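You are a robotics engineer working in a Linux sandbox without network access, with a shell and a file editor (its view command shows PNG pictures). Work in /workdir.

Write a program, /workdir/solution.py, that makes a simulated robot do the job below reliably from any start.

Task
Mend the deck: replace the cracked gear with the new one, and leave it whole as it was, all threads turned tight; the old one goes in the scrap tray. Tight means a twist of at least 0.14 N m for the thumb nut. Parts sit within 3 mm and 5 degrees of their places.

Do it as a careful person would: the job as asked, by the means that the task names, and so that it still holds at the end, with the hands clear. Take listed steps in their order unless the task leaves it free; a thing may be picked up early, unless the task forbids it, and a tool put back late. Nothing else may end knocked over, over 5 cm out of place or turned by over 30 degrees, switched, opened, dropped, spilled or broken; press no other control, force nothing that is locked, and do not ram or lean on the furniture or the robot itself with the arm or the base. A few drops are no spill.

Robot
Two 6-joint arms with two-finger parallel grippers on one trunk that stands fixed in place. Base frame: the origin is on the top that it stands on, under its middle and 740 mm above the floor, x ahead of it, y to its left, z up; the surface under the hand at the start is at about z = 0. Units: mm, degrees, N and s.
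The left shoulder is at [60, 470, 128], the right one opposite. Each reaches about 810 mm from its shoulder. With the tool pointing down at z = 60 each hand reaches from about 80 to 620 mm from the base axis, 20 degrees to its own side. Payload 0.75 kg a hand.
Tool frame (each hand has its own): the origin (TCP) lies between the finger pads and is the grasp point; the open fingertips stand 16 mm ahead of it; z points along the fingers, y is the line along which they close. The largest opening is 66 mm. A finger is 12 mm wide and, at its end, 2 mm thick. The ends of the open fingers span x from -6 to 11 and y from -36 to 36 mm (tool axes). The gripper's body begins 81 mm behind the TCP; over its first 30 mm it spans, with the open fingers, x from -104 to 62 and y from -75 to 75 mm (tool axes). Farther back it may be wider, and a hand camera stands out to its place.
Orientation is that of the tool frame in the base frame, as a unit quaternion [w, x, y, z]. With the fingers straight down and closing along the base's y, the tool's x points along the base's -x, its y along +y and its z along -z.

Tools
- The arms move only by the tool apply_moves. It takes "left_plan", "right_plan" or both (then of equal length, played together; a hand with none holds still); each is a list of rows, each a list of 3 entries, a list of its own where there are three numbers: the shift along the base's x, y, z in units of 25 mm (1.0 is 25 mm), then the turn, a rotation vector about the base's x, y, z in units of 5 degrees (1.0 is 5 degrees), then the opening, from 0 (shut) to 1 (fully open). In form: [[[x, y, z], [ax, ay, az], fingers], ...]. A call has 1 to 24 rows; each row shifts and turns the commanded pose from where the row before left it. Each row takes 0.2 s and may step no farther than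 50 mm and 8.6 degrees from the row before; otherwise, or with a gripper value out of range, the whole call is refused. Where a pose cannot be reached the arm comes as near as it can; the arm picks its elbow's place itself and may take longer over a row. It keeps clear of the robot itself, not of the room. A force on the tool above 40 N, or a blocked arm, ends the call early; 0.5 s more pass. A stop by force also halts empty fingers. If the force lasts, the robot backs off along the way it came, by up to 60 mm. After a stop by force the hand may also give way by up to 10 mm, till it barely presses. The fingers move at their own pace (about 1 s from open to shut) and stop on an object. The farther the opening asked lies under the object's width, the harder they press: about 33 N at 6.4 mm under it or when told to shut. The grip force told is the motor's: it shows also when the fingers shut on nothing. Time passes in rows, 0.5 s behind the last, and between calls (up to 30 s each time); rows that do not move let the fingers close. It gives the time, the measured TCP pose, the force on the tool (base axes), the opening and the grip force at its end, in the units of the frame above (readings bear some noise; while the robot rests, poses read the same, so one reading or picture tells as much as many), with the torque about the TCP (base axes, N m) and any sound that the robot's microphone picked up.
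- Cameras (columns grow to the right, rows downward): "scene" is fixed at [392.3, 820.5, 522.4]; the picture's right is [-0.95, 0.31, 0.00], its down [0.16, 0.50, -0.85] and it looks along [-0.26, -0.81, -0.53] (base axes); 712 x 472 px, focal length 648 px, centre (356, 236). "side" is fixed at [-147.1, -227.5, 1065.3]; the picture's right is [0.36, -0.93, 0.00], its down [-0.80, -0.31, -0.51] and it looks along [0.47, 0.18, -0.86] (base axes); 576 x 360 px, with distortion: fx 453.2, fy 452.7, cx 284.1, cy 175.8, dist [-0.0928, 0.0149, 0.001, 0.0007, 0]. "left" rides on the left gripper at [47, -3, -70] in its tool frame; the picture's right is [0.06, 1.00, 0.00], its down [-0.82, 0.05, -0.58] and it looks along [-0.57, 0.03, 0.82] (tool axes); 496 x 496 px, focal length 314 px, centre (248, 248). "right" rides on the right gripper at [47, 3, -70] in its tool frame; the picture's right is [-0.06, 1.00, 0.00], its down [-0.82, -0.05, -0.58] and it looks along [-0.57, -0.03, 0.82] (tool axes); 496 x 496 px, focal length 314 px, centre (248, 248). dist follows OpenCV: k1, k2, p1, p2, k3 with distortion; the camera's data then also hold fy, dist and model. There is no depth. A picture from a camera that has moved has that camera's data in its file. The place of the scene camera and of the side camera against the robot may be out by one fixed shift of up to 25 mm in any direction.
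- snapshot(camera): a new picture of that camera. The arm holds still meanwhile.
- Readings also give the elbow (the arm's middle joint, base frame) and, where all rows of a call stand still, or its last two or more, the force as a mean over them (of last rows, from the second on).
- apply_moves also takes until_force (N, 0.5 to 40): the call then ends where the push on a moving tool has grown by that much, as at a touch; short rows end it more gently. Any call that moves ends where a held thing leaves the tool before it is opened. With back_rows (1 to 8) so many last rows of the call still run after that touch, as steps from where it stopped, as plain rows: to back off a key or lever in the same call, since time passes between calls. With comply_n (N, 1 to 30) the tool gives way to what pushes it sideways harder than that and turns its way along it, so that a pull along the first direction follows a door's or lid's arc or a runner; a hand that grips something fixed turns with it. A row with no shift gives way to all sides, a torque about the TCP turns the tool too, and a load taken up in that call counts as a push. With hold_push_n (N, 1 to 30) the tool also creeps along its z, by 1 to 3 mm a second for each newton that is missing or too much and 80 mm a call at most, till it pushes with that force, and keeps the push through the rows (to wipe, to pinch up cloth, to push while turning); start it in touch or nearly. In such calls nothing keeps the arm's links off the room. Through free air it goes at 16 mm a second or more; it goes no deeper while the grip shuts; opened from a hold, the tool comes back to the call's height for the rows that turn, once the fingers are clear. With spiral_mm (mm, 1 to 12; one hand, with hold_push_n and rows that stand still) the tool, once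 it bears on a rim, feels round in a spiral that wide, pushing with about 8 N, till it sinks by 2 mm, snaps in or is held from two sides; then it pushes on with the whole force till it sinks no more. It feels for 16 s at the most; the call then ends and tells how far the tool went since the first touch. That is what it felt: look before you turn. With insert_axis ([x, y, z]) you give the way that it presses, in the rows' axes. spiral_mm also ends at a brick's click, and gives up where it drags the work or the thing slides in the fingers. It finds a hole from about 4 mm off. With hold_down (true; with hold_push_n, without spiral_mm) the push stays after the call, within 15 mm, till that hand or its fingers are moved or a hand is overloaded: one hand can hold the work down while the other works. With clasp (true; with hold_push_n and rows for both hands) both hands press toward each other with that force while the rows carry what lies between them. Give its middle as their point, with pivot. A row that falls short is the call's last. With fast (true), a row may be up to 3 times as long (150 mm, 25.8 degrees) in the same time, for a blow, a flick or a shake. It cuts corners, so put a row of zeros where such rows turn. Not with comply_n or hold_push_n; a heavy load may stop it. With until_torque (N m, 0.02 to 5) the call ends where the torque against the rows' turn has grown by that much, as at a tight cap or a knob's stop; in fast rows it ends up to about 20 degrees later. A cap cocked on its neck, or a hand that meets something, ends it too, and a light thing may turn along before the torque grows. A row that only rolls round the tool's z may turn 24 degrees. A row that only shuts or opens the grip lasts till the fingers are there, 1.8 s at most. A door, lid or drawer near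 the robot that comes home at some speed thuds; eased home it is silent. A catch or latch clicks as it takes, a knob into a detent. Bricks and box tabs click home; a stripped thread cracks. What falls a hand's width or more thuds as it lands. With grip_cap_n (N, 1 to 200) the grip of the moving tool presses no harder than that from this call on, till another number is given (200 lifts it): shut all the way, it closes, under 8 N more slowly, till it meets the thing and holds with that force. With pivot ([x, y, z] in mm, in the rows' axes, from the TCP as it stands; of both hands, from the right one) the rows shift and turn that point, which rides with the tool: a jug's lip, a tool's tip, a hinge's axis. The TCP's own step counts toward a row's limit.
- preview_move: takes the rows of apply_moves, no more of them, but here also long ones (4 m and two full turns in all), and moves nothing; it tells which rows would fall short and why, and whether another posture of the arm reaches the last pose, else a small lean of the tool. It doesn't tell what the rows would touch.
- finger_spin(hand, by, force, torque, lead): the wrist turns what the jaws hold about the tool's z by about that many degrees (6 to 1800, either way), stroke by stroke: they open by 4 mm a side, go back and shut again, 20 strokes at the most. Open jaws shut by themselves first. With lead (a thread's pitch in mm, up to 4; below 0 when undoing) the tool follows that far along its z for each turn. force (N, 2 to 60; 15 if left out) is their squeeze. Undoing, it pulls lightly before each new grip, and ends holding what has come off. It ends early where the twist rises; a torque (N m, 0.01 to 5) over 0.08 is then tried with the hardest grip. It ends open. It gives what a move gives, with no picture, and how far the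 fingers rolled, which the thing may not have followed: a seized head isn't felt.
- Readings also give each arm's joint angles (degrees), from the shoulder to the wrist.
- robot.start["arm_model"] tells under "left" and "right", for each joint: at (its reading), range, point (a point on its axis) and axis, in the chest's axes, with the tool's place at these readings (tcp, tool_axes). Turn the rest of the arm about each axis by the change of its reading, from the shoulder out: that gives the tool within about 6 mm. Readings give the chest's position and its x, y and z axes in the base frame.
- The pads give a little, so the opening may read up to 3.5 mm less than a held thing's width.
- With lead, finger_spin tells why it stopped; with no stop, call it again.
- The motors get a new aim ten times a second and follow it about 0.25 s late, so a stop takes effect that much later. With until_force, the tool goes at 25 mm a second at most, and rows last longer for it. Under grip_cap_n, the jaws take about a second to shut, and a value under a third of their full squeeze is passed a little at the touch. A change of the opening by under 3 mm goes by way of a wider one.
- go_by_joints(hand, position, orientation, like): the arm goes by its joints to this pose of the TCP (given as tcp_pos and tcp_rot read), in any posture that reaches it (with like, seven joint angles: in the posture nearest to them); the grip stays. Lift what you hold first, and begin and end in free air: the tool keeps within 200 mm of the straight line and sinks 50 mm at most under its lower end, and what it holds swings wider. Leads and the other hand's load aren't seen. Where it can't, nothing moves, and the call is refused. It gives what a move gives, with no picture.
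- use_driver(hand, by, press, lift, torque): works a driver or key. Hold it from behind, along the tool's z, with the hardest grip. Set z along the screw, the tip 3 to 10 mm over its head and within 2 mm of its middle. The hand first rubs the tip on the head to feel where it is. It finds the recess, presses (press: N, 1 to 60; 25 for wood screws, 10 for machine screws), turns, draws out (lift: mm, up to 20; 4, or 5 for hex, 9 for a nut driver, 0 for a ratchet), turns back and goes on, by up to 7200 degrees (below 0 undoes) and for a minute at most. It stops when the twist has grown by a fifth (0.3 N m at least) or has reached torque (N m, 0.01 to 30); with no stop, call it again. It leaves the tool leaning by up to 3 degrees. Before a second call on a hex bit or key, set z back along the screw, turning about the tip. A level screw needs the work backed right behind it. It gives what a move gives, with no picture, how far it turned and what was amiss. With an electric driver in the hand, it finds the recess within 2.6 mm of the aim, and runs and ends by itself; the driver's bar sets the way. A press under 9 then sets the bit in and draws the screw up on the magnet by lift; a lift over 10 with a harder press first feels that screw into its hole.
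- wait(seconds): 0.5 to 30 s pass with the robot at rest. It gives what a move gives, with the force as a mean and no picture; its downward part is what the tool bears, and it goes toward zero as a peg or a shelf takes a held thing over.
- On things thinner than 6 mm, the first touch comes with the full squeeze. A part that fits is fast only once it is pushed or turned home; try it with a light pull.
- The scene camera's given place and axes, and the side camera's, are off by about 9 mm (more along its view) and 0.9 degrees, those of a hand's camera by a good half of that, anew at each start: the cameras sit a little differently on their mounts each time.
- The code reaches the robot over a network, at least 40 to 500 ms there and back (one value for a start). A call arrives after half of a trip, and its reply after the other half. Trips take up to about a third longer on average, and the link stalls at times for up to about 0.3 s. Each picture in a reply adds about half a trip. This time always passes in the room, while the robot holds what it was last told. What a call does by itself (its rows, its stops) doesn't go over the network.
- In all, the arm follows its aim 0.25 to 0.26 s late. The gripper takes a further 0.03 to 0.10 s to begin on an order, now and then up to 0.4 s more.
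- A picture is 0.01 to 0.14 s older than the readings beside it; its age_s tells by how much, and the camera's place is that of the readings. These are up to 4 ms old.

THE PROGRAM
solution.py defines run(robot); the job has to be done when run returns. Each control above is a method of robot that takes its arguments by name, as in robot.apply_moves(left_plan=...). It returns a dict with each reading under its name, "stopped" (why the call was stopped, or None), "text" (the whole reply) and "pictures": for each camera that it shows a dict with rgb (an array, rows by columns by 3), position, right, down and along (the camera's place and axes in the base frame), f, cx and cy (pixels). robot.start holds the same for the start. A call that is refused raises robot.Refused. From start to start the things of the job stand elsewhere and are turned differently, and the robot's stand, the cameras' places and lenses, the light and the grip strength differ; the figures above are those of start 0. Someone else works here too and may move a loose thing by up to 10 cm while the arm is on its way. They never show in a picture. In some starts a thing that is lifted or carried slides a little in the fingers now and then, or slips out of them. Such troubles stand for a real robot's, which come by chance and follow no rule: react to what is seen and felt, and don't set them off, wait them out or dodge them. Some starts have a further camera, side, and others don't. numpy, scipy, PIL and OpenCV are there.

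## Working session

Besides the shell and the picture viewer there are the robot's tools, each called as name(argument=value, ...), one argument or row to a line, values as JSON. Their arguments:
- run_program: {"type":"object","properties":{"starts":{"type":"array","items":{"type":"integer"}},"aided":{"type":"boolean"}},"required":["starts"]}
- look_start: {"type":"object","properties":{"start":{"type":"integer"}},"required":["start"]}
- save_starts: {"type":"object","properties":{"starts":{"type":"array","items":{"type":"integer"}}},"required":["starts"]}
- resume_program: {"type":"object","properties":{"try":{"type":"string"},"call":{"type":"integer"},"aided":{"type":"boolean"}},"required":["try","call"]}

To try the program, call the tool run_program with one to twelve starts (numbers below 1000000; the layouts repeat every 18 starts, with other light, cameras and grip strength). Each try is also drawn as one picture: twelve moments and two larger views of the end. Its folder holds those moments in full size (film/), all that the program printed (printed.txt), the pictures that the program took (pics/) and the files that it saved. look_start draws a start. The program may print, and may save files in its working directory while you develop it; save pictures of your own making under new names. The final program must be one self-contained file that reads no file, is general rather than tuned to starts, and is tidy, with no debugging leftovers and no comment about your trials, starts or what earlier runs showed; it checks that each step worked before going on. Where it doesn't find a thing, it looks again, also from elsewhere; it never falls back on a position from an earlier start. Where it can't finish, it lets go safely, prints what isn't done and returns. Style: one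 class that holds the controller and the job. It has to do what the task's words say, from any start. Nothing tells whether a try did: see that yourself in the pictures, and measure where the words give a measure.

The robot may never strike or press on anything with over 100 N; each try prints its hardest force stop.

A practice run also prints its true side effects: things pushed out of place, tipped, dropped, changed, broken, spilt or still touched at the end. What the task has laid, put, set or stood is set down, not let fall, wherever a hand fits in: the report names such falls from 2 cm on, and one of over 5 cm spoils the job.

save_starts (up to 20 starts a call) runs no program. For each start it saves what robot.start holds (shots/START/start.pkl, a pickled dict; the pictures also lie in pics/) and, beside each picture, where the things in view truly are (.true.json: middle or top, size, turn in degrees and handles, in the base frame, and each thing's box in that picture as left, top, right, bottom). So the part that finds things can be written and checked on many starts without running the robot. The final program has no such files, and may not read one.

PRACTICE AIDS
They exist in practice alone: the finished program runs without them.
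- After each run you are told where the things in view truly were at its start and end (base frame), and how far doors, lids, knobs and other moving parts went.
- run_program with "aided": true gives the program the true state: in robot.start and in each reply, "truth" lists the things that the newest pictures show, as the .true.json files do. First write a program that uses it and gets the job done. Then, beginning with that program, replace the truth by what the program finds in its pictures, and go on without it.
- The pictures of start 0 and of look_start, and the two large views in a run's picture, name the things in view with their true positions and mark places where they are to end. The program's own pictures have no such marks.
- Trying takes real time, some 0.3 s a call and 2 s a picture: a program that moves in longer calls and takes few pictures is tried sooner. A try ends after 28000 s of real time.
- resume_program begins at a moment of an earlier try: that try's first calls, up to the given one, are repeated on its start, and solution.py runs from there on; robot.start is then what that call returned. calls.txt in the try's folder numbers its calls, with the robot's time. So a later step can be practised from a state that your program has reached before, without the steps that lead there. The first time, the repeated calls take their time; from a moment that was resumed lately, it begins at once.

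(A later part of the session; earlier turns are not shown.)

```bash
cd /workdir && cat p6_job.py
```

```text
    # ------------------------------------------------------------ finding things

    def survey(self, places=WIDE_SURVEY):
        """Pictures of the bench from above."""
        views, self.opening = [], FULL_OPENING
        for radius, bearing in places:
            self.travel(hand_pose(self.shoulder + radius * unit(bearing), bearing), SURVEY_Z)
            views.append(self.look())
        return views

    def look_at(self, point, yaw, height=200, slant=18):
        """A picture from this height that shows a point clear of the fingers, seen at a slant from the tool's axis."""
        goal = hand_pose([*point[:2], height], yaw)
        for _ in range(6):
            tool = self.within_reach(goal)
            eye, ray = (tool @ self.mount)[:3, 3], tool[:3, :3] @ rot([0, -slant, 0])[:, 2]
            goal[:2, 3] += 0.6 * (point - eye - ray * (point[2] - eye[2]) / ray[2])[:2]
        self.travel(goal, height)
        return self.look()

    def best_sighting(self, views, part):
        found = [found for found in (self.seek_part(view, part) for view in views) if found]
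        return max(found, key=lambda found: found.match).pose if found else None

    def prepare(self):
        """Clear the right arm away, find the things and calibrate the left arm on the deck."""
        self.use("right")
        if self.tool[1, 3] > -300:
            self.move(hand_pose([270, -440, 300], 0), 40)
        self.use("left")
        views = self.survey(SURVEY)
        self.mount, quality = max((self.measure_mount(view) for view in views[:3]), key=lambda found: found[1])
        if quality < 0.75:
            raise RuntimeError("the camera doesn't show the fingers")
        mount = self.mount
        for view in views:
            self.place_view(view)
        self.learn_mat(views)
        sightings = [(view, found) for view, found in ((view, self.seek_deck(view)) for view in views[1:]) if found]
        if not sightings:
            raise RuntimeError("the deck wasn't found")
        sightings = [max(sightings, key=lambda sighting: sighting[1].count)]
        self.calibrate(sightings, mount)
        for height, turn, lean in ((170, 0, 0), (130, 60, 0), (130, -60, 0), (135, 0, -15), (135, 0, 15)):
            yaw = self.bearing(self.deck) + turn
            self.move(hand_pose(self.deck[:3, 3] + [0, 0, height] - 25 * unit(yaw), yaw, lean * unit(yaw + 90)), 45)
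            view = self.look()
            found = self.fit_deck(view, 12)
            if found.quality < 0.7:
                found = self.seek_deck(view)
            if found:
                sightings.append((view, found))
                error = self.calibrate(sightings, mount)
        if len(sightings) < 4 or error > 2:
            raise RuntimeError("the deck wasn't seen well enough")
        for view in views:
            self.place_view(view)
            self.clear |= self.map_bench(view)[1]
        for part in (self.new_gear, self.tray):
            part.pose = self.best_sighting(views, part)

    def confirm(self, part):
        """Bring the hand over a loose thing and see whether it stands at its last place, or on the mat nearby."""
        for _ in range(3):
            last = part.pose
            if part is self.tray:
                self.carry(hand_pose(last[:3, 3], self.bearing(last)))
            else:
                self.opening = part.width + 18
                self.travel(self.best_hold(part).tool)
            view = self.look()
            found = self.seek_part(view, part, last, 150)
            found = found.pose if found else self.locate(view, part, last)
            if found is None:
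                break
            moved_by = norm(found[:2, 3] - last[:2, 3])
            part.pose = level(found, last[2, 3] if moved_by < 5 else None)
            self.note_bench(view, part.pose, None if part is self.tray else part)
            if moved_by < 20:
                return True
        part.pose, part.leads = None, [last[:3, 3]]
        return False

    def hunt(self, part, place, reach):
        """Look at a place from four sides and search the pictures for a part in any posture; the best fit."""
        views, self.opening, bearing = [], FULL_OPENING, self.bearing(shift(*place))
        for turn in np.array([-135, -45, 45, 135]) * (1 if self.q[5] < 0 else -1):
            view = self.look_at(np.r_[place[:2], 15], bearing + turn)
            deck = self.fit_deck(view, 3)
            if deck.quality > 0.6 and deck.count > 60:
                view.camera = self.deck @ inv(deck.pose) @ view.camera
            views.append(view)
        found = max((self.judge(views, part, guess) for guess in self.rough_poses(views, part, place, reach)), key=lambda found: found.merit)
        found.views = views
        return found

    def likely_places(self, part):
        """Where to hunt for a part: where it was lost, at the deck, wherever the bench shows its like, and in the tray."""
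        yield from part.leads
        yield apply(self.deck, [0, 14, 0])
        spots = sorted((spot for view in self.survey() for spot in self.spots(view, part)[:3]), key=lambda spot: -spot[0])
        yield from (T[:3, 3] for _, T in spots[:10] if 90 < self.radius(T) < 720)
        if self.tray.pose is not None:
            yield self.tray.pose[:3, 3]

    def search(self, part):
        """Find a part that has fallen or has been moved."""
        best, searched = None, []
        for place in self.likely_places(part):
            if any(norm((place - other)[:2]) < 40 for other in searched):
                continue
            searched.append(place)
            found = self.hunt(part, place, 90)
            if found.merit > 0.25 and (found.merit < 0.6 or norm((found.pose[:3, 3] - place)[:2]) > 55):
                found = self.hunt(part, found.pose[:3, 3], 24)
            if best is None or found.merit > best.merit:
                best = found
            if best.merit > 0.45:
                break
        if best.merit < 0.3:
            raise RuntimeError(f"the {part.name} wasn't found")
        part.pose = level(best.pose) if tilt_of(best.pose) < 5 else best.pose
        for view in best.views[:1]:
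            self.note_bench(view, part.pose, part)

    def find(self, part):
        if part.pose is None or not self.confirm(part):
            self.search(part)

    def see_deck(self):
        """Look at the deck, and at what the hand holds, from where the hand is; the deck's pose as seen from here."""
        view = self.look()
        if self.held and not self.see_held(view):
            raise RuntimeError(f"the {self.held.name} isn't seen in the fingers")
        deck = self.track_deck(view)
        if deck is None:
            raise RuntimeError("the deck was lost from sight")
        return deck

    def find_deck(self):
        """Look at the deck from high up; if it has been moved, search for it."""
        self.travel(hand_pose(self.deck[:3, 3], self.bearing(self.deck)), 170)
        view = self.look()
        if self.track_deck(view) is None:
            views = [view] + self.survey()
            sightings = [(view, found) for view, found in ((view, self.seek_deck(view)) for view in views) if found]
            if not sightings:
                raise RuntimeError("the deck wasn't found")
            view, found = max(sightings, key=lambda sighting: sighting[1].count)
            self.place_deck(found.pose)
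            self.clear = np.any([self.map_bench(view)[1] for view in views], axis=0)

    def on_seat(self, part):
        """Look whether a part sits in its place on the deck; a nut may be anywhere along its stud."""
        self.travel(hand_pose((self.deck @ part.seat)[:3, 3], self.view_yaw(self.deck @ part.seat)))
        view = self.look()
        deck = self.track_deck(view)
        if deck is None:
            raise RuntimeError("the deck was lost from sight")
        found = self.locate(view, part, deck @ part.seat, (1, 1, 0.5, 0.3, 0.3, 3))
        off = np.full(6, np.inf) if found is None else gap(deck @ part.seat, found)
        if part.shape is NUT and 2.5 < abs(off[2]) < 7:
            z = np.clip(part.seat[2, 3] + off[2], NUT_Z, LOOSE_NUT_Z)
            part.seat[2, 3], off[2] = z, off[2] + part.seat[2, 3] - z
        part.fitted = bool(norm(off[:3]) < 2.5 and norm(off[3:]) < 3)
        if part.fitted:
            part.pose, part.leads = None, []
        return part.fitted

    # ------------------------------------------------------------ choosing places and holds

    def heights(self):
        """A guess at the height of what isn't bare mat, the deck and the tray left out: what is wide may be tall."""
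        taken = ~self.clear
        for T, shape in [(self.deck, DECK[1])] + [(self.tray.pose, TRAY[0])] * (self.tray.pose is not None):
            taken &= outside(shape, yaw_of(T), MAP - T[:2, 3]) > 16
        wide = cv2.morphologyEx(taken.astype(np.uint8), cv2.MORPH_OPEN, cv2.getStructuringElement(cv2.MORPH_ELLIPSE, (17, 17)))
        return np.maximum(26.0 * (clearance(~taken) < 10), 20 * wide + 5 * clearance(wide))

    def easiest(self, part, options):
        """Of some poses of the hand, each with a cost, the cheapest one within reach when what the hand would meet is added."""
        things, heights, lift = self.things_but(part), self.heights(), np.eye(4)
        if part.pose is not None:
            lift = shift(z=np.clip(depth_in(things, apply(part.pose, surface_of(part.shape))).max(), 0, 3))
            things.append((lift @ part.pose, part.shape))
        best, reachable = None, {}
        for option in sorted(options, key=lambda option: option.cost):
            if best and option.cost >= best.cost:
                break
            own = hand_points(option.width)
            points, body = apply(lift @ option.tool, own), own[:, 2] < -60
            cells = np.clip(np.round((points[:, :2] - MAP[0, 0]) / CELL).astype(int), 0, np.array(heights.shape) - 1)
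            under = np.maximum(heights[tuple(cells.T)] - np.maximum(points[:, 2], 0), 0)
            overlap = depth_in(things, points) + np.minimum(0.5 + 0.08 * (TIP_AHEAD - own[:, 2]), 8)
            option.cost += 20 * max(0, overlap.max()) + 5 * np.minimum(under, 20).mean() + under[body].max() / 3
            if best is None or option.cost < best.cost:
                posture = tuple(np.round(option.tool[:3, :3].ravel() * 3))
                if posture not in reachable:
                    reachable[posture] = (self.radius(option.tool) > 200 and option.tool[2, 2] < -0.96) or self.can_reach(option.tool)
                best = option if reachable[posture] else best
        if best is None:
            raise RuntimeError(f"the hand doesn't reach the place of the {part.name}")
        return best

    def turn_cost(self, tool, yaw):
        """The cost of a hand's pose for turning away from the best yaw, or past the wrist's stop."""
        own = yaw_and_lean(tool)[0]
        return abs(wrap(own - yaw)) / 30 + 1000 * (abs(wrap(own - self.bearing(tool))) > WRIST_TURN)

    def righting(self, part, in_hand):
        """The hand's lean, in its own axes, that brings a part nearest to upright, and the tilt that is left then."""
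        up = in_hand[:3, 2] * (1 if part.round or in_hand[2, 2] < 0 else -1)
        axis = np.cross(up, [0, 0, -1])
        tilt = np.degrees(np.arctan2(norm(axis), -up[2]))
        lean = axis * tilt / max(norm(axis), 1e-9)
        lean /= max(1, abs(lean[0]) / LEANS[0], lean[1] / LEANS[1], -lean[1] / LEANS[2])
        return lean, tilt - norm(lean)

    def best_hold(self, part):
        """How to grip a part where it lies: deep, clear of other things, and so that it can be set down upright."""
        lying = turned_to(part.pose, np.cross(UP[:3], part.pose[:3, 2])) if part.round else part.pose
        yaw = self.view_yaw(lying) if lying[2, 3] > PLATE_Z - 5 else self.bearing(lying)
        options = []
        for (k, (middle, width, depth)), turn in product(enumerate(part.holds), range(0, 360, 15 if part.round else 180)):
            frame = lying @ middle @ standing([0, 0, 0], turn)
            line = frame[:3, 1]
            if abs(line[2]) > 0.55:
                continue
            ahead = np.cross(line, -UP[:3]) / norm(line[:2])
            down = np.c_[ahead, line, np.cross(ahead, line)]
            aligned = np.degrees(np.arctan2(-lying[:3, 2] @ ahead, -lying[:3, 2] @ down[:, 2]))
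            for lean in (np.clip(aligned, -30, 30), -30, -15, 0, 15, 30):
                tool = self.within_reach(pose(down @ rot([0, lean, 0]), (frame @ shift(z=part.grip_z - middle[2, 3]))[:3, 3]))
                tool[:3, 3] = frame[:3, 3]
                righting, tilt = self.righting(part, inv(tool) @ lying)
                cost = 4 * k + abs(lean) / 10 + self.turn_cost(tool, yaw) + (0 if part is self.old_gear else norm(righting) / 8 + tilt)
                for less, back in product((0, 1, 2.5, 4, 5.5), (0, 2.5, 5)):
                    options.append(SimpleNamespace(tool=tool @ shift(-back, 0, depth - less - TIP_AHEAD), width=width,
                                                   cost=cost + 2 * less + back / 2))
        return self.easiest(part, options)

    def resting(self, tool, place):
        """The hand's pose, shifted so that the held part is centred on a place and reaches down to it."""
        for _ in range(3):
            tool = self.within_reach(tool)
            middle = tool @ self.in_hand @ middle_of(self.held.shape)
            tool = shift(*place[:3, 3] - [*middle[:2, 3], self.lowest(tool)]) @ tool
        return tool

    def best_laying(self, place, yaw):
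        """The hand's pose that sets the held part down at a place, as nearly upright as the things around allow."""
        (righting, tilt), options = self.righting(self.held, self.in_hand), []
        if self.held is self.old_gear and tilt > 20:
            righting = np.zeros(3)
        for turn, part_way in product(range(-180, 180, 15), (1, 0.8, 0)):
            tool = self.resting(hand_pose(place[:3, 3], yaw + turn) @ pose(rot(part_way * righting)), place)
            cost = self.turn_cost(tool, yaw) + (1 - part_way) * norm(righting) * (0.2 if self.held is self.old_gear else 2)
            options.append(SimpleNamespace(tool=tool, width=self.width, cost=cost))
        return self.easiest(self.held, options).tool

    def free_place(self, part):
        """A bare place on the mat near the deck, with room for the hand."""
        radius = norm(MAP - self.shoulder[:2], axis=2)
        room = np.minimum(clearance(self.clear) - (0 if part.round else 35), 52)
        merit = (room + np.minimum(clearance(self.heights() <= 26), 110) / 3 - norm(MAP - self.deck[:2, 3], axis=2) / 25
                 - np.maximum(np.abs(radius - 350) - 130, 0))
        cell = np.unravel_index(merit.argmax(), merit.shape)
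        if room[cell] < 32:
            raise RuntimeError(f"there is no room to lay the {part.name} down")
        return shift(*MAP[cell])

    def view_yaw(self, place):
        """The hand's yaw over the deck from which its camera sees the most of it."""
< truncated lines 274-313 >
...  """Take up a loose part as it lies."""
        self.find(part)
        hold = self.best_hold(part)
        goal, place = hold.tool, part.pose
        part.pose, part.leads, self.opening = None, [place[:3, 3]], hold.width + 14
        self.travel(goal @ shift(z=-40))
        for distance in (40, 8):
            self.move(goal @ shift(z=-distance))
            found = self.locate(self.look(), part, place)
            if found is None and tilt_of(place) < 15 and distance > 20:
                raise RuntimeError(f"the {part.name} was lost from sight")
            if found is not None:
                goal, place = found @ inv(place) @ goal, found
        self.settle(shift(z=4) @ goal, 1.0, 1.5, 1.5)
        self.grip(part, place, goal, hold.width)
        self.move(shift(z=15) @ self.tool, 5)

    def fetch(self, part):
        """Take up a loose part so that it hangs upright in the fingers, turning it and laying it down as often as that needs."""
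        for _ in range(ATTEMPTS):
            self.pick_up(part)
            if self.width == part.width and tilt_of(FLIP @ self.in_hand) < 12 and abs(self.in_hand[0, 3]) < 10:
                return
            self.lay_down()
        raise RuntimeError(f"the {part.name} couldn't be stood up")

    def grip_on_deck(self, part):
        """Grip a part on its seat."""
        self.opening = part.width + 11
        self.travel(self.hand_on_deck(part, self.deck))
        self.move(shift(z=max(8, 62 - part.seat[2, 3])) @ self.hand_on_deck(part, self.see_deck()))
        deck = self.see_deck()
        goal = self.hand_on_deck(part, deck)
        self.move(shift(z=5) @ goal, 8)
        self.settle(shift(z=3) @ goal, 0.7, 1.5)
        self.grip(part, deck @ part.seat, goal, part.width)

    def take_out(self, part):
        """Draw a part straight up off its pin. False if it is held fast."""
        self.grip_on_deck(part)
        part.fitted, start = False, self.tool
        for _ in range(12):
            if self.foot_z > part.entry + 3:
                return True
            if self.push < -8:
                break
            rise = self.tool[2, 3] - start[2, 3]
            self.move(shift(z=rise + (4 if rise < 2 else 9)) @ start, 3)
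        self.move(start, 4)
        self.release()
        part.fitted = True
        return False

    def set_down(self, goal, place):
        """From above, lower the held part to a place till it is borne there, let go and draw the fingers back."""
        part, goal = self.held, self.resting(goal, place)
        self.move(shift(z=14) @ goal, 12)
        self.move(goal, 4)
        for _ in range(3):
            if self.push < 4:
                self.step([-1.5 * UP, -1.5 * UP, STILL])
        lying = self.tool @ self.in_hand
        part.leads = [(lying @ middle_of(part.shape))[:3, 3]]
        if tilt_of(lying) < 35:
            part.pose = standing([*part.leads[0][:2], self.lowest(self.tool)], yaw_of(lying))
        self.clear &= outside(part.shape[0], yaw_of(lying), MAP - part.leads[0][:2]) > 4
        self.release()
        self.move(self.tool @ shift(z=-20), 10)

    def lay_down(self):
        """Put the held part on a bare place of the mat."""
        part = self.held
        for _ in range(4):
            place = self.free_place(part)
            goal = self.best_laying(place, self.bearing(place))
            self.carry(goal)
            view = self.look()
            self.see_held(view)
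            self.note_bench(view, place)
            if self.clear[outside(part.shape[0], yaw_of(goal @ self.in_hand), MAP - place[:2, 3]) < 20].all():
                break
        self.set_down(goal, place)

    def rest_on_plate(self):
        """Put the held nut on the deck's plate beside its stud, or on the mat if something lies there."""
        nut, rest = self.held, shift(np.sign(self.held.seat[0, 3]) * NUT_REST[0], NUT_REST[1], PLATE_Z)
        if depth_in(self.things_but(nut), apply(self.deck @ rest, surface_of(NUT))).max() > 1:
            return self.lay_down()
        goal = self.best_laying(self.deck @ rest, self.view_yaw(self.deck @ rest))
        self.carry(goal)
        self.set_down(goal, self.see_deck() @ rest)

    def insert(self):
        """Put the held part on its pin and let it down to its seat."""
        part = self.held
        mouth = shift(part.seat[0, 3], 0, part.entry)
        self.carry(self.hand_with_part(self.deck @ mouth))
        for _ in range(3):
            self.move(shift(z=8) @ self.hand_with_part(self.see_deck() @ mouth), 12)
            deck = self.see_deck()
            if norm(yaw_and_lean(self.hand_with_part(deck @ mouth))[1]) > 20:
                break
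            self.settle(shift(z=2.5) @ self.hand_with_part(deck @ mouth), 0.4, 1.0, 3 if part.round else 0.5)
            rim = (deck @ mouth)[2, 3]
            press = self.lean_on(-(5 if part.shape is NUT else 8) * UP[:3])
            self.step([(rim - 0.3 - self.foot_z) / 3 * UP] * 3 + [press / 5] * 5 + [STILL] * 2)
            if self.foot_z < rim - min(3, (part.entry - part.seat[2, 3]) / 2):
                return self.push_home(deck @ part.seat, press)
            self.step([-press / 2] * 2)
            self.move(shift(z=8) @ self.tool, 3)
        raise RuntimeError(f"the {part.name} doesn't go on its pin")

    def push_home(self, seat, press):
        """Take back the press that led the held part onto its pin, lower the part the rest of the way and let go."""
        steps = [(press[2] * UP - press) / 2] * 2 if self.foot_z > seat[2, 3] + 2 else [-press / 2]
        self.step(steps + [STILL])
        for _ in range(8):
            rest = self.foot_z - seat[2, 3]
            if rest < 1 or self.push > 9:
                break
            self.step([-min(rest + 1, 9) / 3 * UP] * 3 + [STILL])
        self.held.fitted = True
        self.release()

    # ------------------------------------------------------------ the thumb nuts

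    def over_nut(self, nut, turn):
        """Bring the open fingers round a nut, their tips halfway between its top and the bridge; gives that pose."""
        def hand(deck):
            place = apply(deck, [nut.seat[0, 3], 0, (NUT_Z + nut.seat[2, 3] + 11) / 2 + TIP_AHEAD])
            return hand_pose(place, self.bearing(deck @ nut.seat) + turn)

        self.opening = nut.width + 10
        if norm(gap(self.tool, hand(self.deck))) > 8:
            self.travel(hand(self.deck))
            self.move(shift(z=4) @ hand(self.see_deck()), 10)
        goal = hand(self.see_deck())
        self.settle(goal, 1.2, 1.8, 4)
        return goal

    def stroke(self, nut, angle, correction, **limits):
        """Shut the fingers, turn the nut, open and turn back. True if the twist reached its limit."""
        start = self.q[5]
        reached = self.play(self.rows(correction) + self.finger_rows(0) + self.roll_rows(angle) + self.rows(STILL), **limits)
        turned, gripped = self.q[5] - start if reached else angle, self.grips(nut.width)
        self.play(self.finger_rows(nut.width + 10) + self.roll_rows(-turned))
        if not gripped:
            raise RuntimeError("the fingers missed the thumb nut")
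        nut.seat[2, 3] = np.clip(nut.seat[2, 3] + turned / 360 * PITCH, NUT_Z, LOOSE_NUT_Z)
        return reached

    def strokes(self, nut, angle, count, **limits):
        """Turn a nut stroke by stroke, anticlockwise for a positive angle; yields for each whether it reached the limit."""
        goal = self.over_nut(nut, -np.sign(angle) * STROKE / 2)
        for k in range(count):
            miss = gap(self.tool, goal)
            if k % 4 == 3 or norm(miss[:2]) > 2.5 or abs(miss[2]) > 3:
                goal = self.over_nut(nut, -np.sign(angle) * STROKE / 2)
            yield self.stroke(nut, angle, np.r_[0.7 * gap(self.tool, goal)[:3], 0, 0, 0], **limits)

    def undo(self, nut):
        """Spin a nut till it comes off its stud, and lift it."""
        count = int(np.ceil((LOOSE_NUT_Z - nut.seat[2, 3]) / PITCH * 360 / STROKE))
        for _ in range(4):
            if count:
                list(self.strokes(nut, STROKE, count))
            if self.take_out(nut):
                return
            count = 3
        raise RuntimeError("a thumb nut doesn't come off")

    def tighten(self, nut):
        """Screw a nut down till it is snug, twist it as hard as the fingers can, and try that it is tight."""
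        if not any(self.strokes(nut, -STROKE, 14, until_torque=SNUG)):
            self.on_seat(nut)
            self.undo(nut)
            raise RuntimeError("a thumb nut doesn't run down its stud")
        nut.seat[2, 3] = NUT_Z
        list(self.strokes(nut, -40, 2, until_torque=2 * TIGHT))
        if not any(self.strokes(nut, -30, 3, until_torque=1.15 * TIGHT)):
            raise RuntimeError("a thumb nut isn't tight enough")
        if not self.on_seat(nut) or nut.seat[2, 3] > NUT_Z:
            raise RuntimeError("a thumb nut doesn't sit on the bridge")

    # ------------------------------------------------------------ the steps of the job

    def make_room(self):
        """If the hand can't work well on the deck, draw it by its bridge a little way over bare mat."""
        def unease(way):
            radii = [self.radius(shift(*way) @ self.deck @ shift(x)) - spare for x, spare in ((-STUD_X, 0), (0, 12), (STUD_X, 0))]
            return 3 * max(0, WORK_RADII[0] - min(radii)) + max(0, max(radii) - WORK_RADII[1]) + norm(way) / 3

        def under(way, margin):
            return outside(DECK[1], yaw_of(self.deck), MAP - self.deck[:2, 3] - way) < margin

        taken = ~self.clear & ~under(0, 20)
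        ways = square_grid(LONGEST_SLIDE, 3.0).reshape(-1, 2)
        way = next(way for way in sorted(ways[norm(ways, axis=1) <= LONGEST_SLIDE], key=unease) if not (taken & under(way, 12)).any())
        if norm(way) < 7:
            return
        self.grip_on_deck(self.bridge)
        self.held = None
        start, ahead = self.tool, np.r_[way, 0] / norm(way)
        self.step([self.lean_on(7 * ahead + 9 * UP[:3]) / 3] * 3 + [STILL])
        for _ in range(12):
            rest = way - gap(start, self.tool)[:2]
            if rest @ ahead[:2] < 3:
                break
            self.step([self.lean_on((9 + self.push) * UP[:3])])
            self.move(shift(*rest * min(1, 8 / norm(rest))) @ self.tool, 3)
        self.step([self.lean_on(self.read("wrist_force")) / 3] * 3 + [STILL])
        self.set_fingers(self.bridge.width + 11)
        self.deck = level(self.tool @ inv(start) @ self.deck, 0)
        self.travel(self.tool)
        self.see_deck()
        self.clear &= ~under(0, 4)

    def is_on(self, part):
        """Whether a part is on its seat; after a trouble, look."""
        return self.on_seat(part) if self.troubled else part.fitted

    def take(self, part):
        """Take a part off the deck, or from where it has fallen. True if it came from its seat."""
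        if not self.is_on(part):
            self.pick_up(part)
            return False
        if part.shape is NUT:
            self.undo(part)
        elif not self.take_out(part):
            raise RuntimeError(f"the {part.name} doesn't come off")
        return True

    def remove(self, part):
        """Take a part off the deck and put it by."""
        if self.take(part) and part.shape is NUT:
            self.rest_on_plate()
        else:
            self.lay_down()

    def scrap(self):
        """Lay the cracked gear in the tray, and look that it lies there."""
        gear, tray = self.old_gear, self.tray
        if tray.pose is None:
            tray.pose = self.best_sighting(self.survey(), tray)
        if tray.pose is None:
            raise RuntimeError("the scrap tray wasn't found")
        self.take(gear)
        if not self.confirm(tray):
            raise RuntimeError("the scrap tray isn't where it was")
        self.see_held(self.look())
        floor = tray.pose @ shift(z=TRAY_FLOOR)
        goal = self.best_laying(floor, self.bearing(floor))
        self.carry(goal)
        self.set_down(goal, floor)
        self.find(gear)
        middle = (inv(tray.pose) @ gear.pose @ middle_of(GEAR))[:3, 3]
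        if outside(TRAY[0], 0, middle[:2]) > -12 or middle[2] > 24:
            raise RuntimeError("the cracked gear doesn't lie in the tray")

    def install(self, part):
        """Put a part on the deck and look that it sits there; a nut is then turned tight."""
        if not self.is_on(part):
            self.fetch(part)
            self.insert()
            if not self.on_seat(part):
                raise RuntimeError(f"the {part.name} doesn't sit in its place")
        if part.shape is NUT:
            self.tighten(part)

    def get_clear(self):
        """Raise the hand out of what it is at, and empty it."""
        if not self.held:
            self.set_fingers(self.read("gripper_width") + 10)
        self.move(shift(z=15) @ self.tool, 5)
        if self.held:
            self.lay_down()

    def attempt(self, step, *arguments):
        """Do a step; after a trouble, get clear, see where the deck is and try again. False if it can't be done."""
        for k in range(ATTEMPTS):
            self.troubled = k > 0
            try:
                if self.troubled:
                    self.get_clear()
                    if self.deck is not None:
                        self.find_deck()
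                step(*arguments)
                return True
            except (RuntimeError, self.robot.Refused) as trouble:
                print(f"Trouble: {trouble}.")
        return False

    def withdraw(self):
        """Leave the hand empty and high over the bench."""
        for _ in range(3):
            try:
                self.get_clear()
                return self.travel(self.tool, 200)
            except (RuntimeError, self.robot.Refused) as trouble:
                print(f"Trouble: {trouble}.")

    def run(self):
        first, second = self.nuts
        steps = [("finding the things", self.prepare), ("making room", self.make_room),
                 ("taking the first nut off", self.remove, first), ("taking the second nut off", self.remove, second),
                 ("taking the bridge off", self.remove, self.bridge), ("scrapping the cracked gear", self.scrap),
                 ("fitting the new gear", self.install, self.new_gear), ("fitting the bridge", self.install, self.bridge),
                 ("screwing the first nut on", self.install, first), ("screwing the second nut on", self.install, second)]
        undone = []
        for k, (name, step, *arguments) in enumerate(steps):
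            if self.attempt(step, *arguments):
                continue
            undone.append(name)
            if step != self.scrap or self.old_gear.fitted or self.held:
                undone += [name for name, *_ in steps[k + 1:]]
                break
        self.withdraw()
        print(f"Not done: {', '.join(undone)}." if undone else "The deck is mended.")


def run(robot):
    DeckRepair(robot).run()
```

```bash
cd /workdir && sed -n 272,316p p6_job.py; cat p4_arm.py
```

```text
    def view_yaw(self, place):
        """The hand's yaw over the deck from which its camera sees the most of it."""
        bearing = self.bearing(place)
        return bearing + np.clip(wrap(yaw_of(self.deck) + 90 - bearing), -WRIST_TURN + 20, WRIST_TURN - 20)

    def hand_on_deck(self, part, deck):
        """The hand's pose for gripping a part on its seat."""
        place = deck @ part.seat
        yaw = self.view_yaw(place) if part.round else self.bearing(place) + wrap(2 * (yaw_of(deck) - self.bearing(place))) / 2
        return hand_pose(apply(place, [0, 0, part.grip_z]), yaw)

    def hand_with_part(self, place):
        """The hand's pose that brings the held part's foot to a place on the deck."""
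        if self.held.round:
            return standing(place[:3, 3], self.view_yaw(place)) @ inv(self.in_hand)
        goal = place @ inv(self.in_hand)
        if abs(wrap(yaw_and_lean(goal)[0] - self.bearing(place))) > WRIST_TURN - 20:
            goal = place @ standing([0, 0, 0], 180) @ inv(self.in_hand)
        return goal

    # ------------------------------------------------------------ handling

    @property
    def foot_z(self):
        return (self.tool @ self.in_hand)[2, 3]

    def grip(self, part, place, goal, width):
        """From just above, sink to the goal, round a part that lies at this place, and shut the fingers on it."""
        self.step([(goal[2, 3] - self.tool[2, 3]) / 2 * UP] * 2)
        self.set_fingers(0)
        if not self.grips(width):
            raise RuntimeError(f"the fingers missed the {part.name}")
        self.held, self.width = part, width
        self.in_hand = inv(self.tool) @ (turned_to(place, self.tool[:3, 1]) if part.round else place)
        self.in_hand[1, 3] -= (self.in_hand @ middle_of(part.shape))[1, 3]

    def release(self):
        self.held = None
        self.set_fingers(self.width + 10)

    def pick_up(self, part):
        """Take up a loose part as it lies."""
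        self.find(part)
        hold = self.best_hold(part)
        goal, place = hold.tool, part.pose
# ---------------------------------------------------------------- the job

JOINTS = [0, 1, 3, 4, 5, 6]
DEAD_BAND = np.array([0.06, 0.55, 0.28, 0.22, 0.05, 0.05])    # a joint's command leads it by this much
SAG = np.array([0, 0.115, 0.063, 0, 0, 0])                    # and by this much more for each mm of lift per degree
STIFFNESS = np.array([0.8, 2.7, 3.8, 0.7, 1.7, 0.13])         # N m per degree
WRIST_REACH, TOOL_LENGTH = 596.0, 200.0
WRIST_TURN = 160.0
TRAVEL_Z = 112.0

# The bench's map, and the places (distance and bearing from the shoulder) from which it is surveyed.
CELL = 4.0
MAP_X, MAP_Y = np.arange(-100, 700, CELL), np.arange(-300, 700, CELL)
MAP = np.dstack(np.meshgrid(MAP_X, MAP_Y, indexing="ij"))
SURVEY_Z = 320.0
SURVEY = [(150, 0), (140, -45), (130, -85), (330, -80), (440, -58), (340, -40)]
WIDE_SURVEY = [(160, 40)] + SURVEY

VOXEL = np.array([2.0, 2.0, 3.0])   # the grid on which a fallen part is sought

WORK_RADII = 162.0, 510.0   # between these distances from the shoulder the hand works well on the deck
LONGEST_SLIDE = 40.0
LEANS = 40.0, 30.0, 45.0    # how far the hand may lean near the bench: sideways, with its camera up, with its camera down
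NUT_REST = 54.0, -27.0      # where a nut waits on the deck's plate
LOOSE_NUT_Z = 63.8          # where a nut rests on its stud before the thread takes
STROKE, PITCH = 235.0, 0.8
SNUG, TIGHT = 0.09, 0.14
ATTEMPTS = 6

# Ways to hold a part, the usual one first: the middle of the hold with y along the closing line,
# the width there, and how far the fingertips pass that middle.
NUT_HOLDS = [(shift(z=7.75), 18.8, 7.05)]
GEAR_HOLDS = [(shift(z=10.5), 13.7, 4.8), (shift(z=2.5), 39.5, 6.0)]
BRIDGE_HOLDS = [(pose(rot([roll, 0, 0]), (x, 0, 4.5)), width, depth)
                for x in (0, -22, 22) for roll, width, depth in ((0, 17.3, 3.8), (90, 8.5, 1.0))]


def loose_part(name, shape, tint, holds=None, seat=None, entry=0.0, fitted=False):
    """A thing of the job.

    seat is its place on the deck, and entry the height at which its foot meets the pin that leads it there.
    pose tells where it lies loose; while that isn't known, leads are the places where it may be.
    """
    middle, width, depth = holds[0] if holds else (np.eye(4), 0.0, 0.0)
    return SimpleNamespace(name=name, shape=shape, tint=tint, holds=holds, width=width, grip_z=middle[2, 3] - depth + TIP_AHEAD,
                           seat=seat, entry=entry, fitted=fitted, round=shape is NUT or shape is GEAR, pose=None, leads=[])


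class DeckRepair:
    """The arm's controller and the steps of the repair."""

    def __init__(self, robot):
        self.robot = robot
        self.reading = robot.start
        self.mat = self.deck = self.held = self.in_hand = self.width = None
        self.clear, self.troubled = np.zeros(MAP.shape[:2], bool), False
        self.nuts = [loose_part("thumb nut", NUT, YELLOW_TINT, NUT_HOLDS, shift(x, 0, NUT_Z), STUD_TOP, True) for x in (-STUD_X, STUD_X)]
        self.bridge = loose_part("bridge", BRIDGE, NEUTRAL_TINT, BRIDGE_HOLDS, shift(z=BRIDGE_Z), STUD_TOP, True)
        self.old_gear = loose_part("cracked gear", GEAR, YELLOW_TINT, GEAR_HOLDS, shift(z=GEAR_Z), SHAFT_TOP, True)
        self.new_gear = loose_part("new gear", GEAR, NEUTRAL_TINT, GEAR_HOLDS, shift(z=GEAR_Z), SHAFT_TOP)
        self.tray = loose_part("scrap tray", TRAY, RED_TINT)
        self.parts = [*self.nuts, self.bridge, self.old_gear, self.new_gear, self.tray]

    # ------------------------------------------------------------ the arm

    def use(self, side):
        """Make this arm the one that all further moves and pictures refer to."""
        start = self.robot.start
        model, chest = start["arm_model"][side], np.round(start["chest position"])
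        axes = np.array(model["axis"])[JOINTS]
        tool = pose(Rotation.from_matrix(np.transpose(model["tool_axes"])).as_matrix(), model["tcp"] + chest)
        self.chain = SimpleNamespace(axes=axes / norm(axes, axis=1)[:, None], at=np.array(model["at"])[JOINTS],
                                     points=np.array(model["point"])[JOINTS] + chest, tool=tool)
        self.side, self.shoulder = side, self.chain.points[1]
        self.given_mount = inv(tool) @ camera_pose(start["pictures"][side])
        self.mount = self.given_mount
        self.offsets, self.slack = np.zeros(6), np.zeros(6)
        self.opening, self.roll_axis = FULL_OPENING, -UP[:3]
        self.q = self.read_joints()

    def read(self, name):
        return np.array(self.reading[f"{self.side}_{name}"], float)

    def read_joints(self):
        """The joint angles, refined by the finer reading of the tool's pose."""
        q = self.read("joint angles")[JOINTS]
        T, J = forward(self.chain, q)
        told = pose(Rotation.from_quat(np.roll(self.read("tcp_rot"), -1)).as_matrix(), self.read("tcp_pos"))
        weights = 1 / np.repeat([0.1, 0.06], 3) ** 2
        return q + np.linalg.solve(J.T @ (J * weights[:, None]) + np.eye(6) / 0.04 ** 2, J.T @ (weights * gap(T, told)))

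    @property
    def tool(self):
        """Where the tool truly is."""
        return forward(self.chain, self.q + self.offsets)[0]

    def bearing(self, T):
        return heading(T[:2, 3] - self.shoulder[:2])

    def radius(self, T):
        return norm(T[:2, 3] - self.shoulder[:2])

    def within_reach(self, T):
        """The pose, leant away from the shoulder by as little as brings the wrist within reach."""
        axis = -unit(self.bearing(T) + 90)
        for angle in np.arange(0, 60, 0.2):
            leant = pose(rot(axis * angle) @ T[:3, :3], T[:3, 3])
            if norm(apply(leant, [0, 0, -TOOL_LENGTH]) - self.shoulder) <= WRIST_REACH:
                break
        return leant

    def path(self, start, goal, pace):
        """Poses on the straight way to the goal, turning so that the wrist never passes its stop."""
        ends = []
        for T in (start, goal):
            yaw, lean = yaw_and_lean(T)
            ends.append(np.r_[T[:3, 3], self.bearing(T) + wrap(yaw - self.bearing(T)), lean])
        way = ends[1] - ends[0]
        count = int(max(1, np.ceil(norm(way[:3]) / pace), np.ceil(norm(way[3:]) / 7.8)))
        return [self.within_reach(hand_pose(v[:3], v[3], v[4:])) for v in np.linspace(*ends, count + 1)[1:]]

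    def call(self, control, **arguments):
        start = self.tool[:3, 3]
        self.reading = getattr(self.robot, control)(**arguments)
        self.q = self.read_joints()
        if self.reading["stopped"]:
            self.slack, self.roll_axis = np.zeros(6), forward(self.chain, self.q)[0][:3, 2]
        if self.held and not self.grips(self.width):
            part, self.held, back = self.held, None, start - self.tool[:3, 3]
            way = max(norm(back[:2]), 1)
            part.leads = [self.tool[:3, 3] + back * min(1, far / way) for far in np.arange(40, way + 40, 130)]
            raise RuntimeError(f"the {part.name} slipped out of the fingers")

    def grips(self, width):
        return abs(self.read("gripper_width") - width) < 3

    def row(self, step):
        return [(step[:3] / 25).tolist(), (step[3:] / 5).tolist(), self.opening / FULL_OPENING]

    def rows(self, step, longest=8.5):
        """The rows that shift and turn the command by this step."""
        count = int(np.ceil(max(norm(step[:3]) / 49, norm(step[3:]) / longest, 1e-6)))
        self.roll_axis = rot(step[3:]) @ self.roll_axis
        return [self.row(step / count)] * count

    def roll_rows(self, angle, longest=23.6):
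        """The rows that turn the wrist alone; positive is anticlockwise as seen from above."""
        return self.rows(np.r_[0, 0, 0, -self.roll_axis * angle], longest)

    def finger_rows(self, opening):
        self.opening = opening
        return self.rows(STILL)

    def play(self, rows, **limits):
        """Play rows. True if they ended at a limit of torque; any other stop is a trouble."""
        for k in range(0, len(rows), 24):
            self.call("apply_moves", **{self.side + "_plan": rows[k:k + 24]}, **limits)
            stopped = self.reading["stopped"]
            if stopped and limits and "torque" in stopped:
                return True
            if stopped:
                raise RuntimeError(f"the arm was stopped ({stopped.split(';')[0]})")
        return False

    def step(self, steps):
        self.play([row for step in steps for row in self.rows(step)])

    def command_for(self, q, slack):
        """The commanded pose under which the soft joints come to rest at these angles."""
        return forward(self.chain, q + slack + SAG * forward(self.chain, q)[1][2])[0]

    def lean_on(self, force):
        """The command's step under which a tool that is held fast pushes with this force, and no other."""
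        J = forward(self.chain, self.q)[1]
        return J @ (np.degrees(J[:3]).T @ force / 1000 / STIFFNESS)

    def steps_along(self, poses):
        """The command's steps that lead the tool along these poses, and the joints' aims at the end."""
        q, slack = self.q, self.slack
        aims = [self.command_for(q, slack)]
        for T in poses:
            ahead = inverse(self.chain, T, q + self.offsets) - self.offsets
            slack = np.where(np.abs(ahead - q) > 0.03, np.sign(ahead - q) * DEAD_BAND, slack)
            q = ahead
            aims.append(self.command_for(q, slack))
        return [gap(a, b) for a, b in zip(aims, aims[1:])], q + slack

    def follow(self, poses):
        """Send the tool along these poses."""
        steps, aims = self.steps_along(poses)
        self.step(steps + [STILL])
        self.slack = np.clip(aims - self.q, -DEAD_BAND, DEAD_BAND)

    def move(self, goal, pace=20.0):
        self.follow(self.path(self.tool, goal, pace))

    def way_over(self, goal, height, clear=TRAVEL_Z, pace=40.0):
        """The poses that lead straight up to a clear height, and on to a height above the goal."""
        start, poses = self.tool, []
        if start[2, 3] < clear - 4:
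            poses = self.path(start, shift(z=clear - start[2, 3]) @ start, min(pace, 25))
        return poses + self.path(poses[-1] if poses else start, shift(z=height - goal[2, 3]) @ goal, pace)

    def travel(self, goal, height=TRAVEL_Z):
        self.follow(self.way_over(goal, height))

    def carry(self, goal):
        """Bring the held part over a pose of the hand; the shorter the way, the lower and the more slowly."""
        way = norm(goal[:2, 3] - self.tool[:2, 3])
        height = STUD_TOP + 4 + min(way / 6, 24) + max(T[2, 3] - self.lowest(T) for T in (self.tool, goal))
        self.follow(self.way_over(goal, height, height, np.clip(way / 5, 8, 25)))

    def lowest(self, tool):
        """The height of the lowest point of the held part and of the fingertips, with the tool at this pose."""
        tips = shifts([-1.5, 8.3], np.array([-1, 1]) * (self.width / 2 + 7), [TIP_AHEAD])[:, :3, 3]
        return min(apply(tool @ self.in_hand, surface_of(self.held.shape))[:, 2].min(), apply(tool, tips)[:, 2].min() - 0.6)

    def can_reach(self, goal):
        """Whether the hand gets to this pose, and a little nearer to the shoulder, without meeting the robot."""
        way = self.way_over(goal, TRAVEL_Z)
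        poses = way[::-5][::-1] + [self.within_reach(shift(*unit(self.bearing(goal)) * -k) @ goal) for k in (0, 5)]
        rows = [self.row(step) for step in self.steps_along(poses)[0]]
        return "fall short" not in self.robot.preview_move(**{self.side + "_plan": rows})["text"]

    def settle(self, goal, across=0.5, height=1.0, turn=0.8):
        """Close in on a pose from above, by small hops that always load the joints the same way."""
        goal = self.within_reach(goal)
        for k in range(12):
            miss = gap(self.tool, goal)
            if max(norm(miss[:2]) / across, abs(miss[2]) / height, norm(miss[3:5]) / 0.8, abs(miss[5]) / turn) < 1 + k ** 2 / 80:
                return
            self.step([miss * (0.8 if k < 2 else 0.6) + 8 * UP, STILL, -4 * UP, -4 * UP, STILL])
        raise RuntimeError("the hand didn't get to its place")

    def set_fingers(self, opening):
        self.play(self.finger_rows(min(opening, FULL_OPENING)))

    @property
    def push(self):
        """How hard the tool presses down."""
        return self.read("wrist_force")[2]
```

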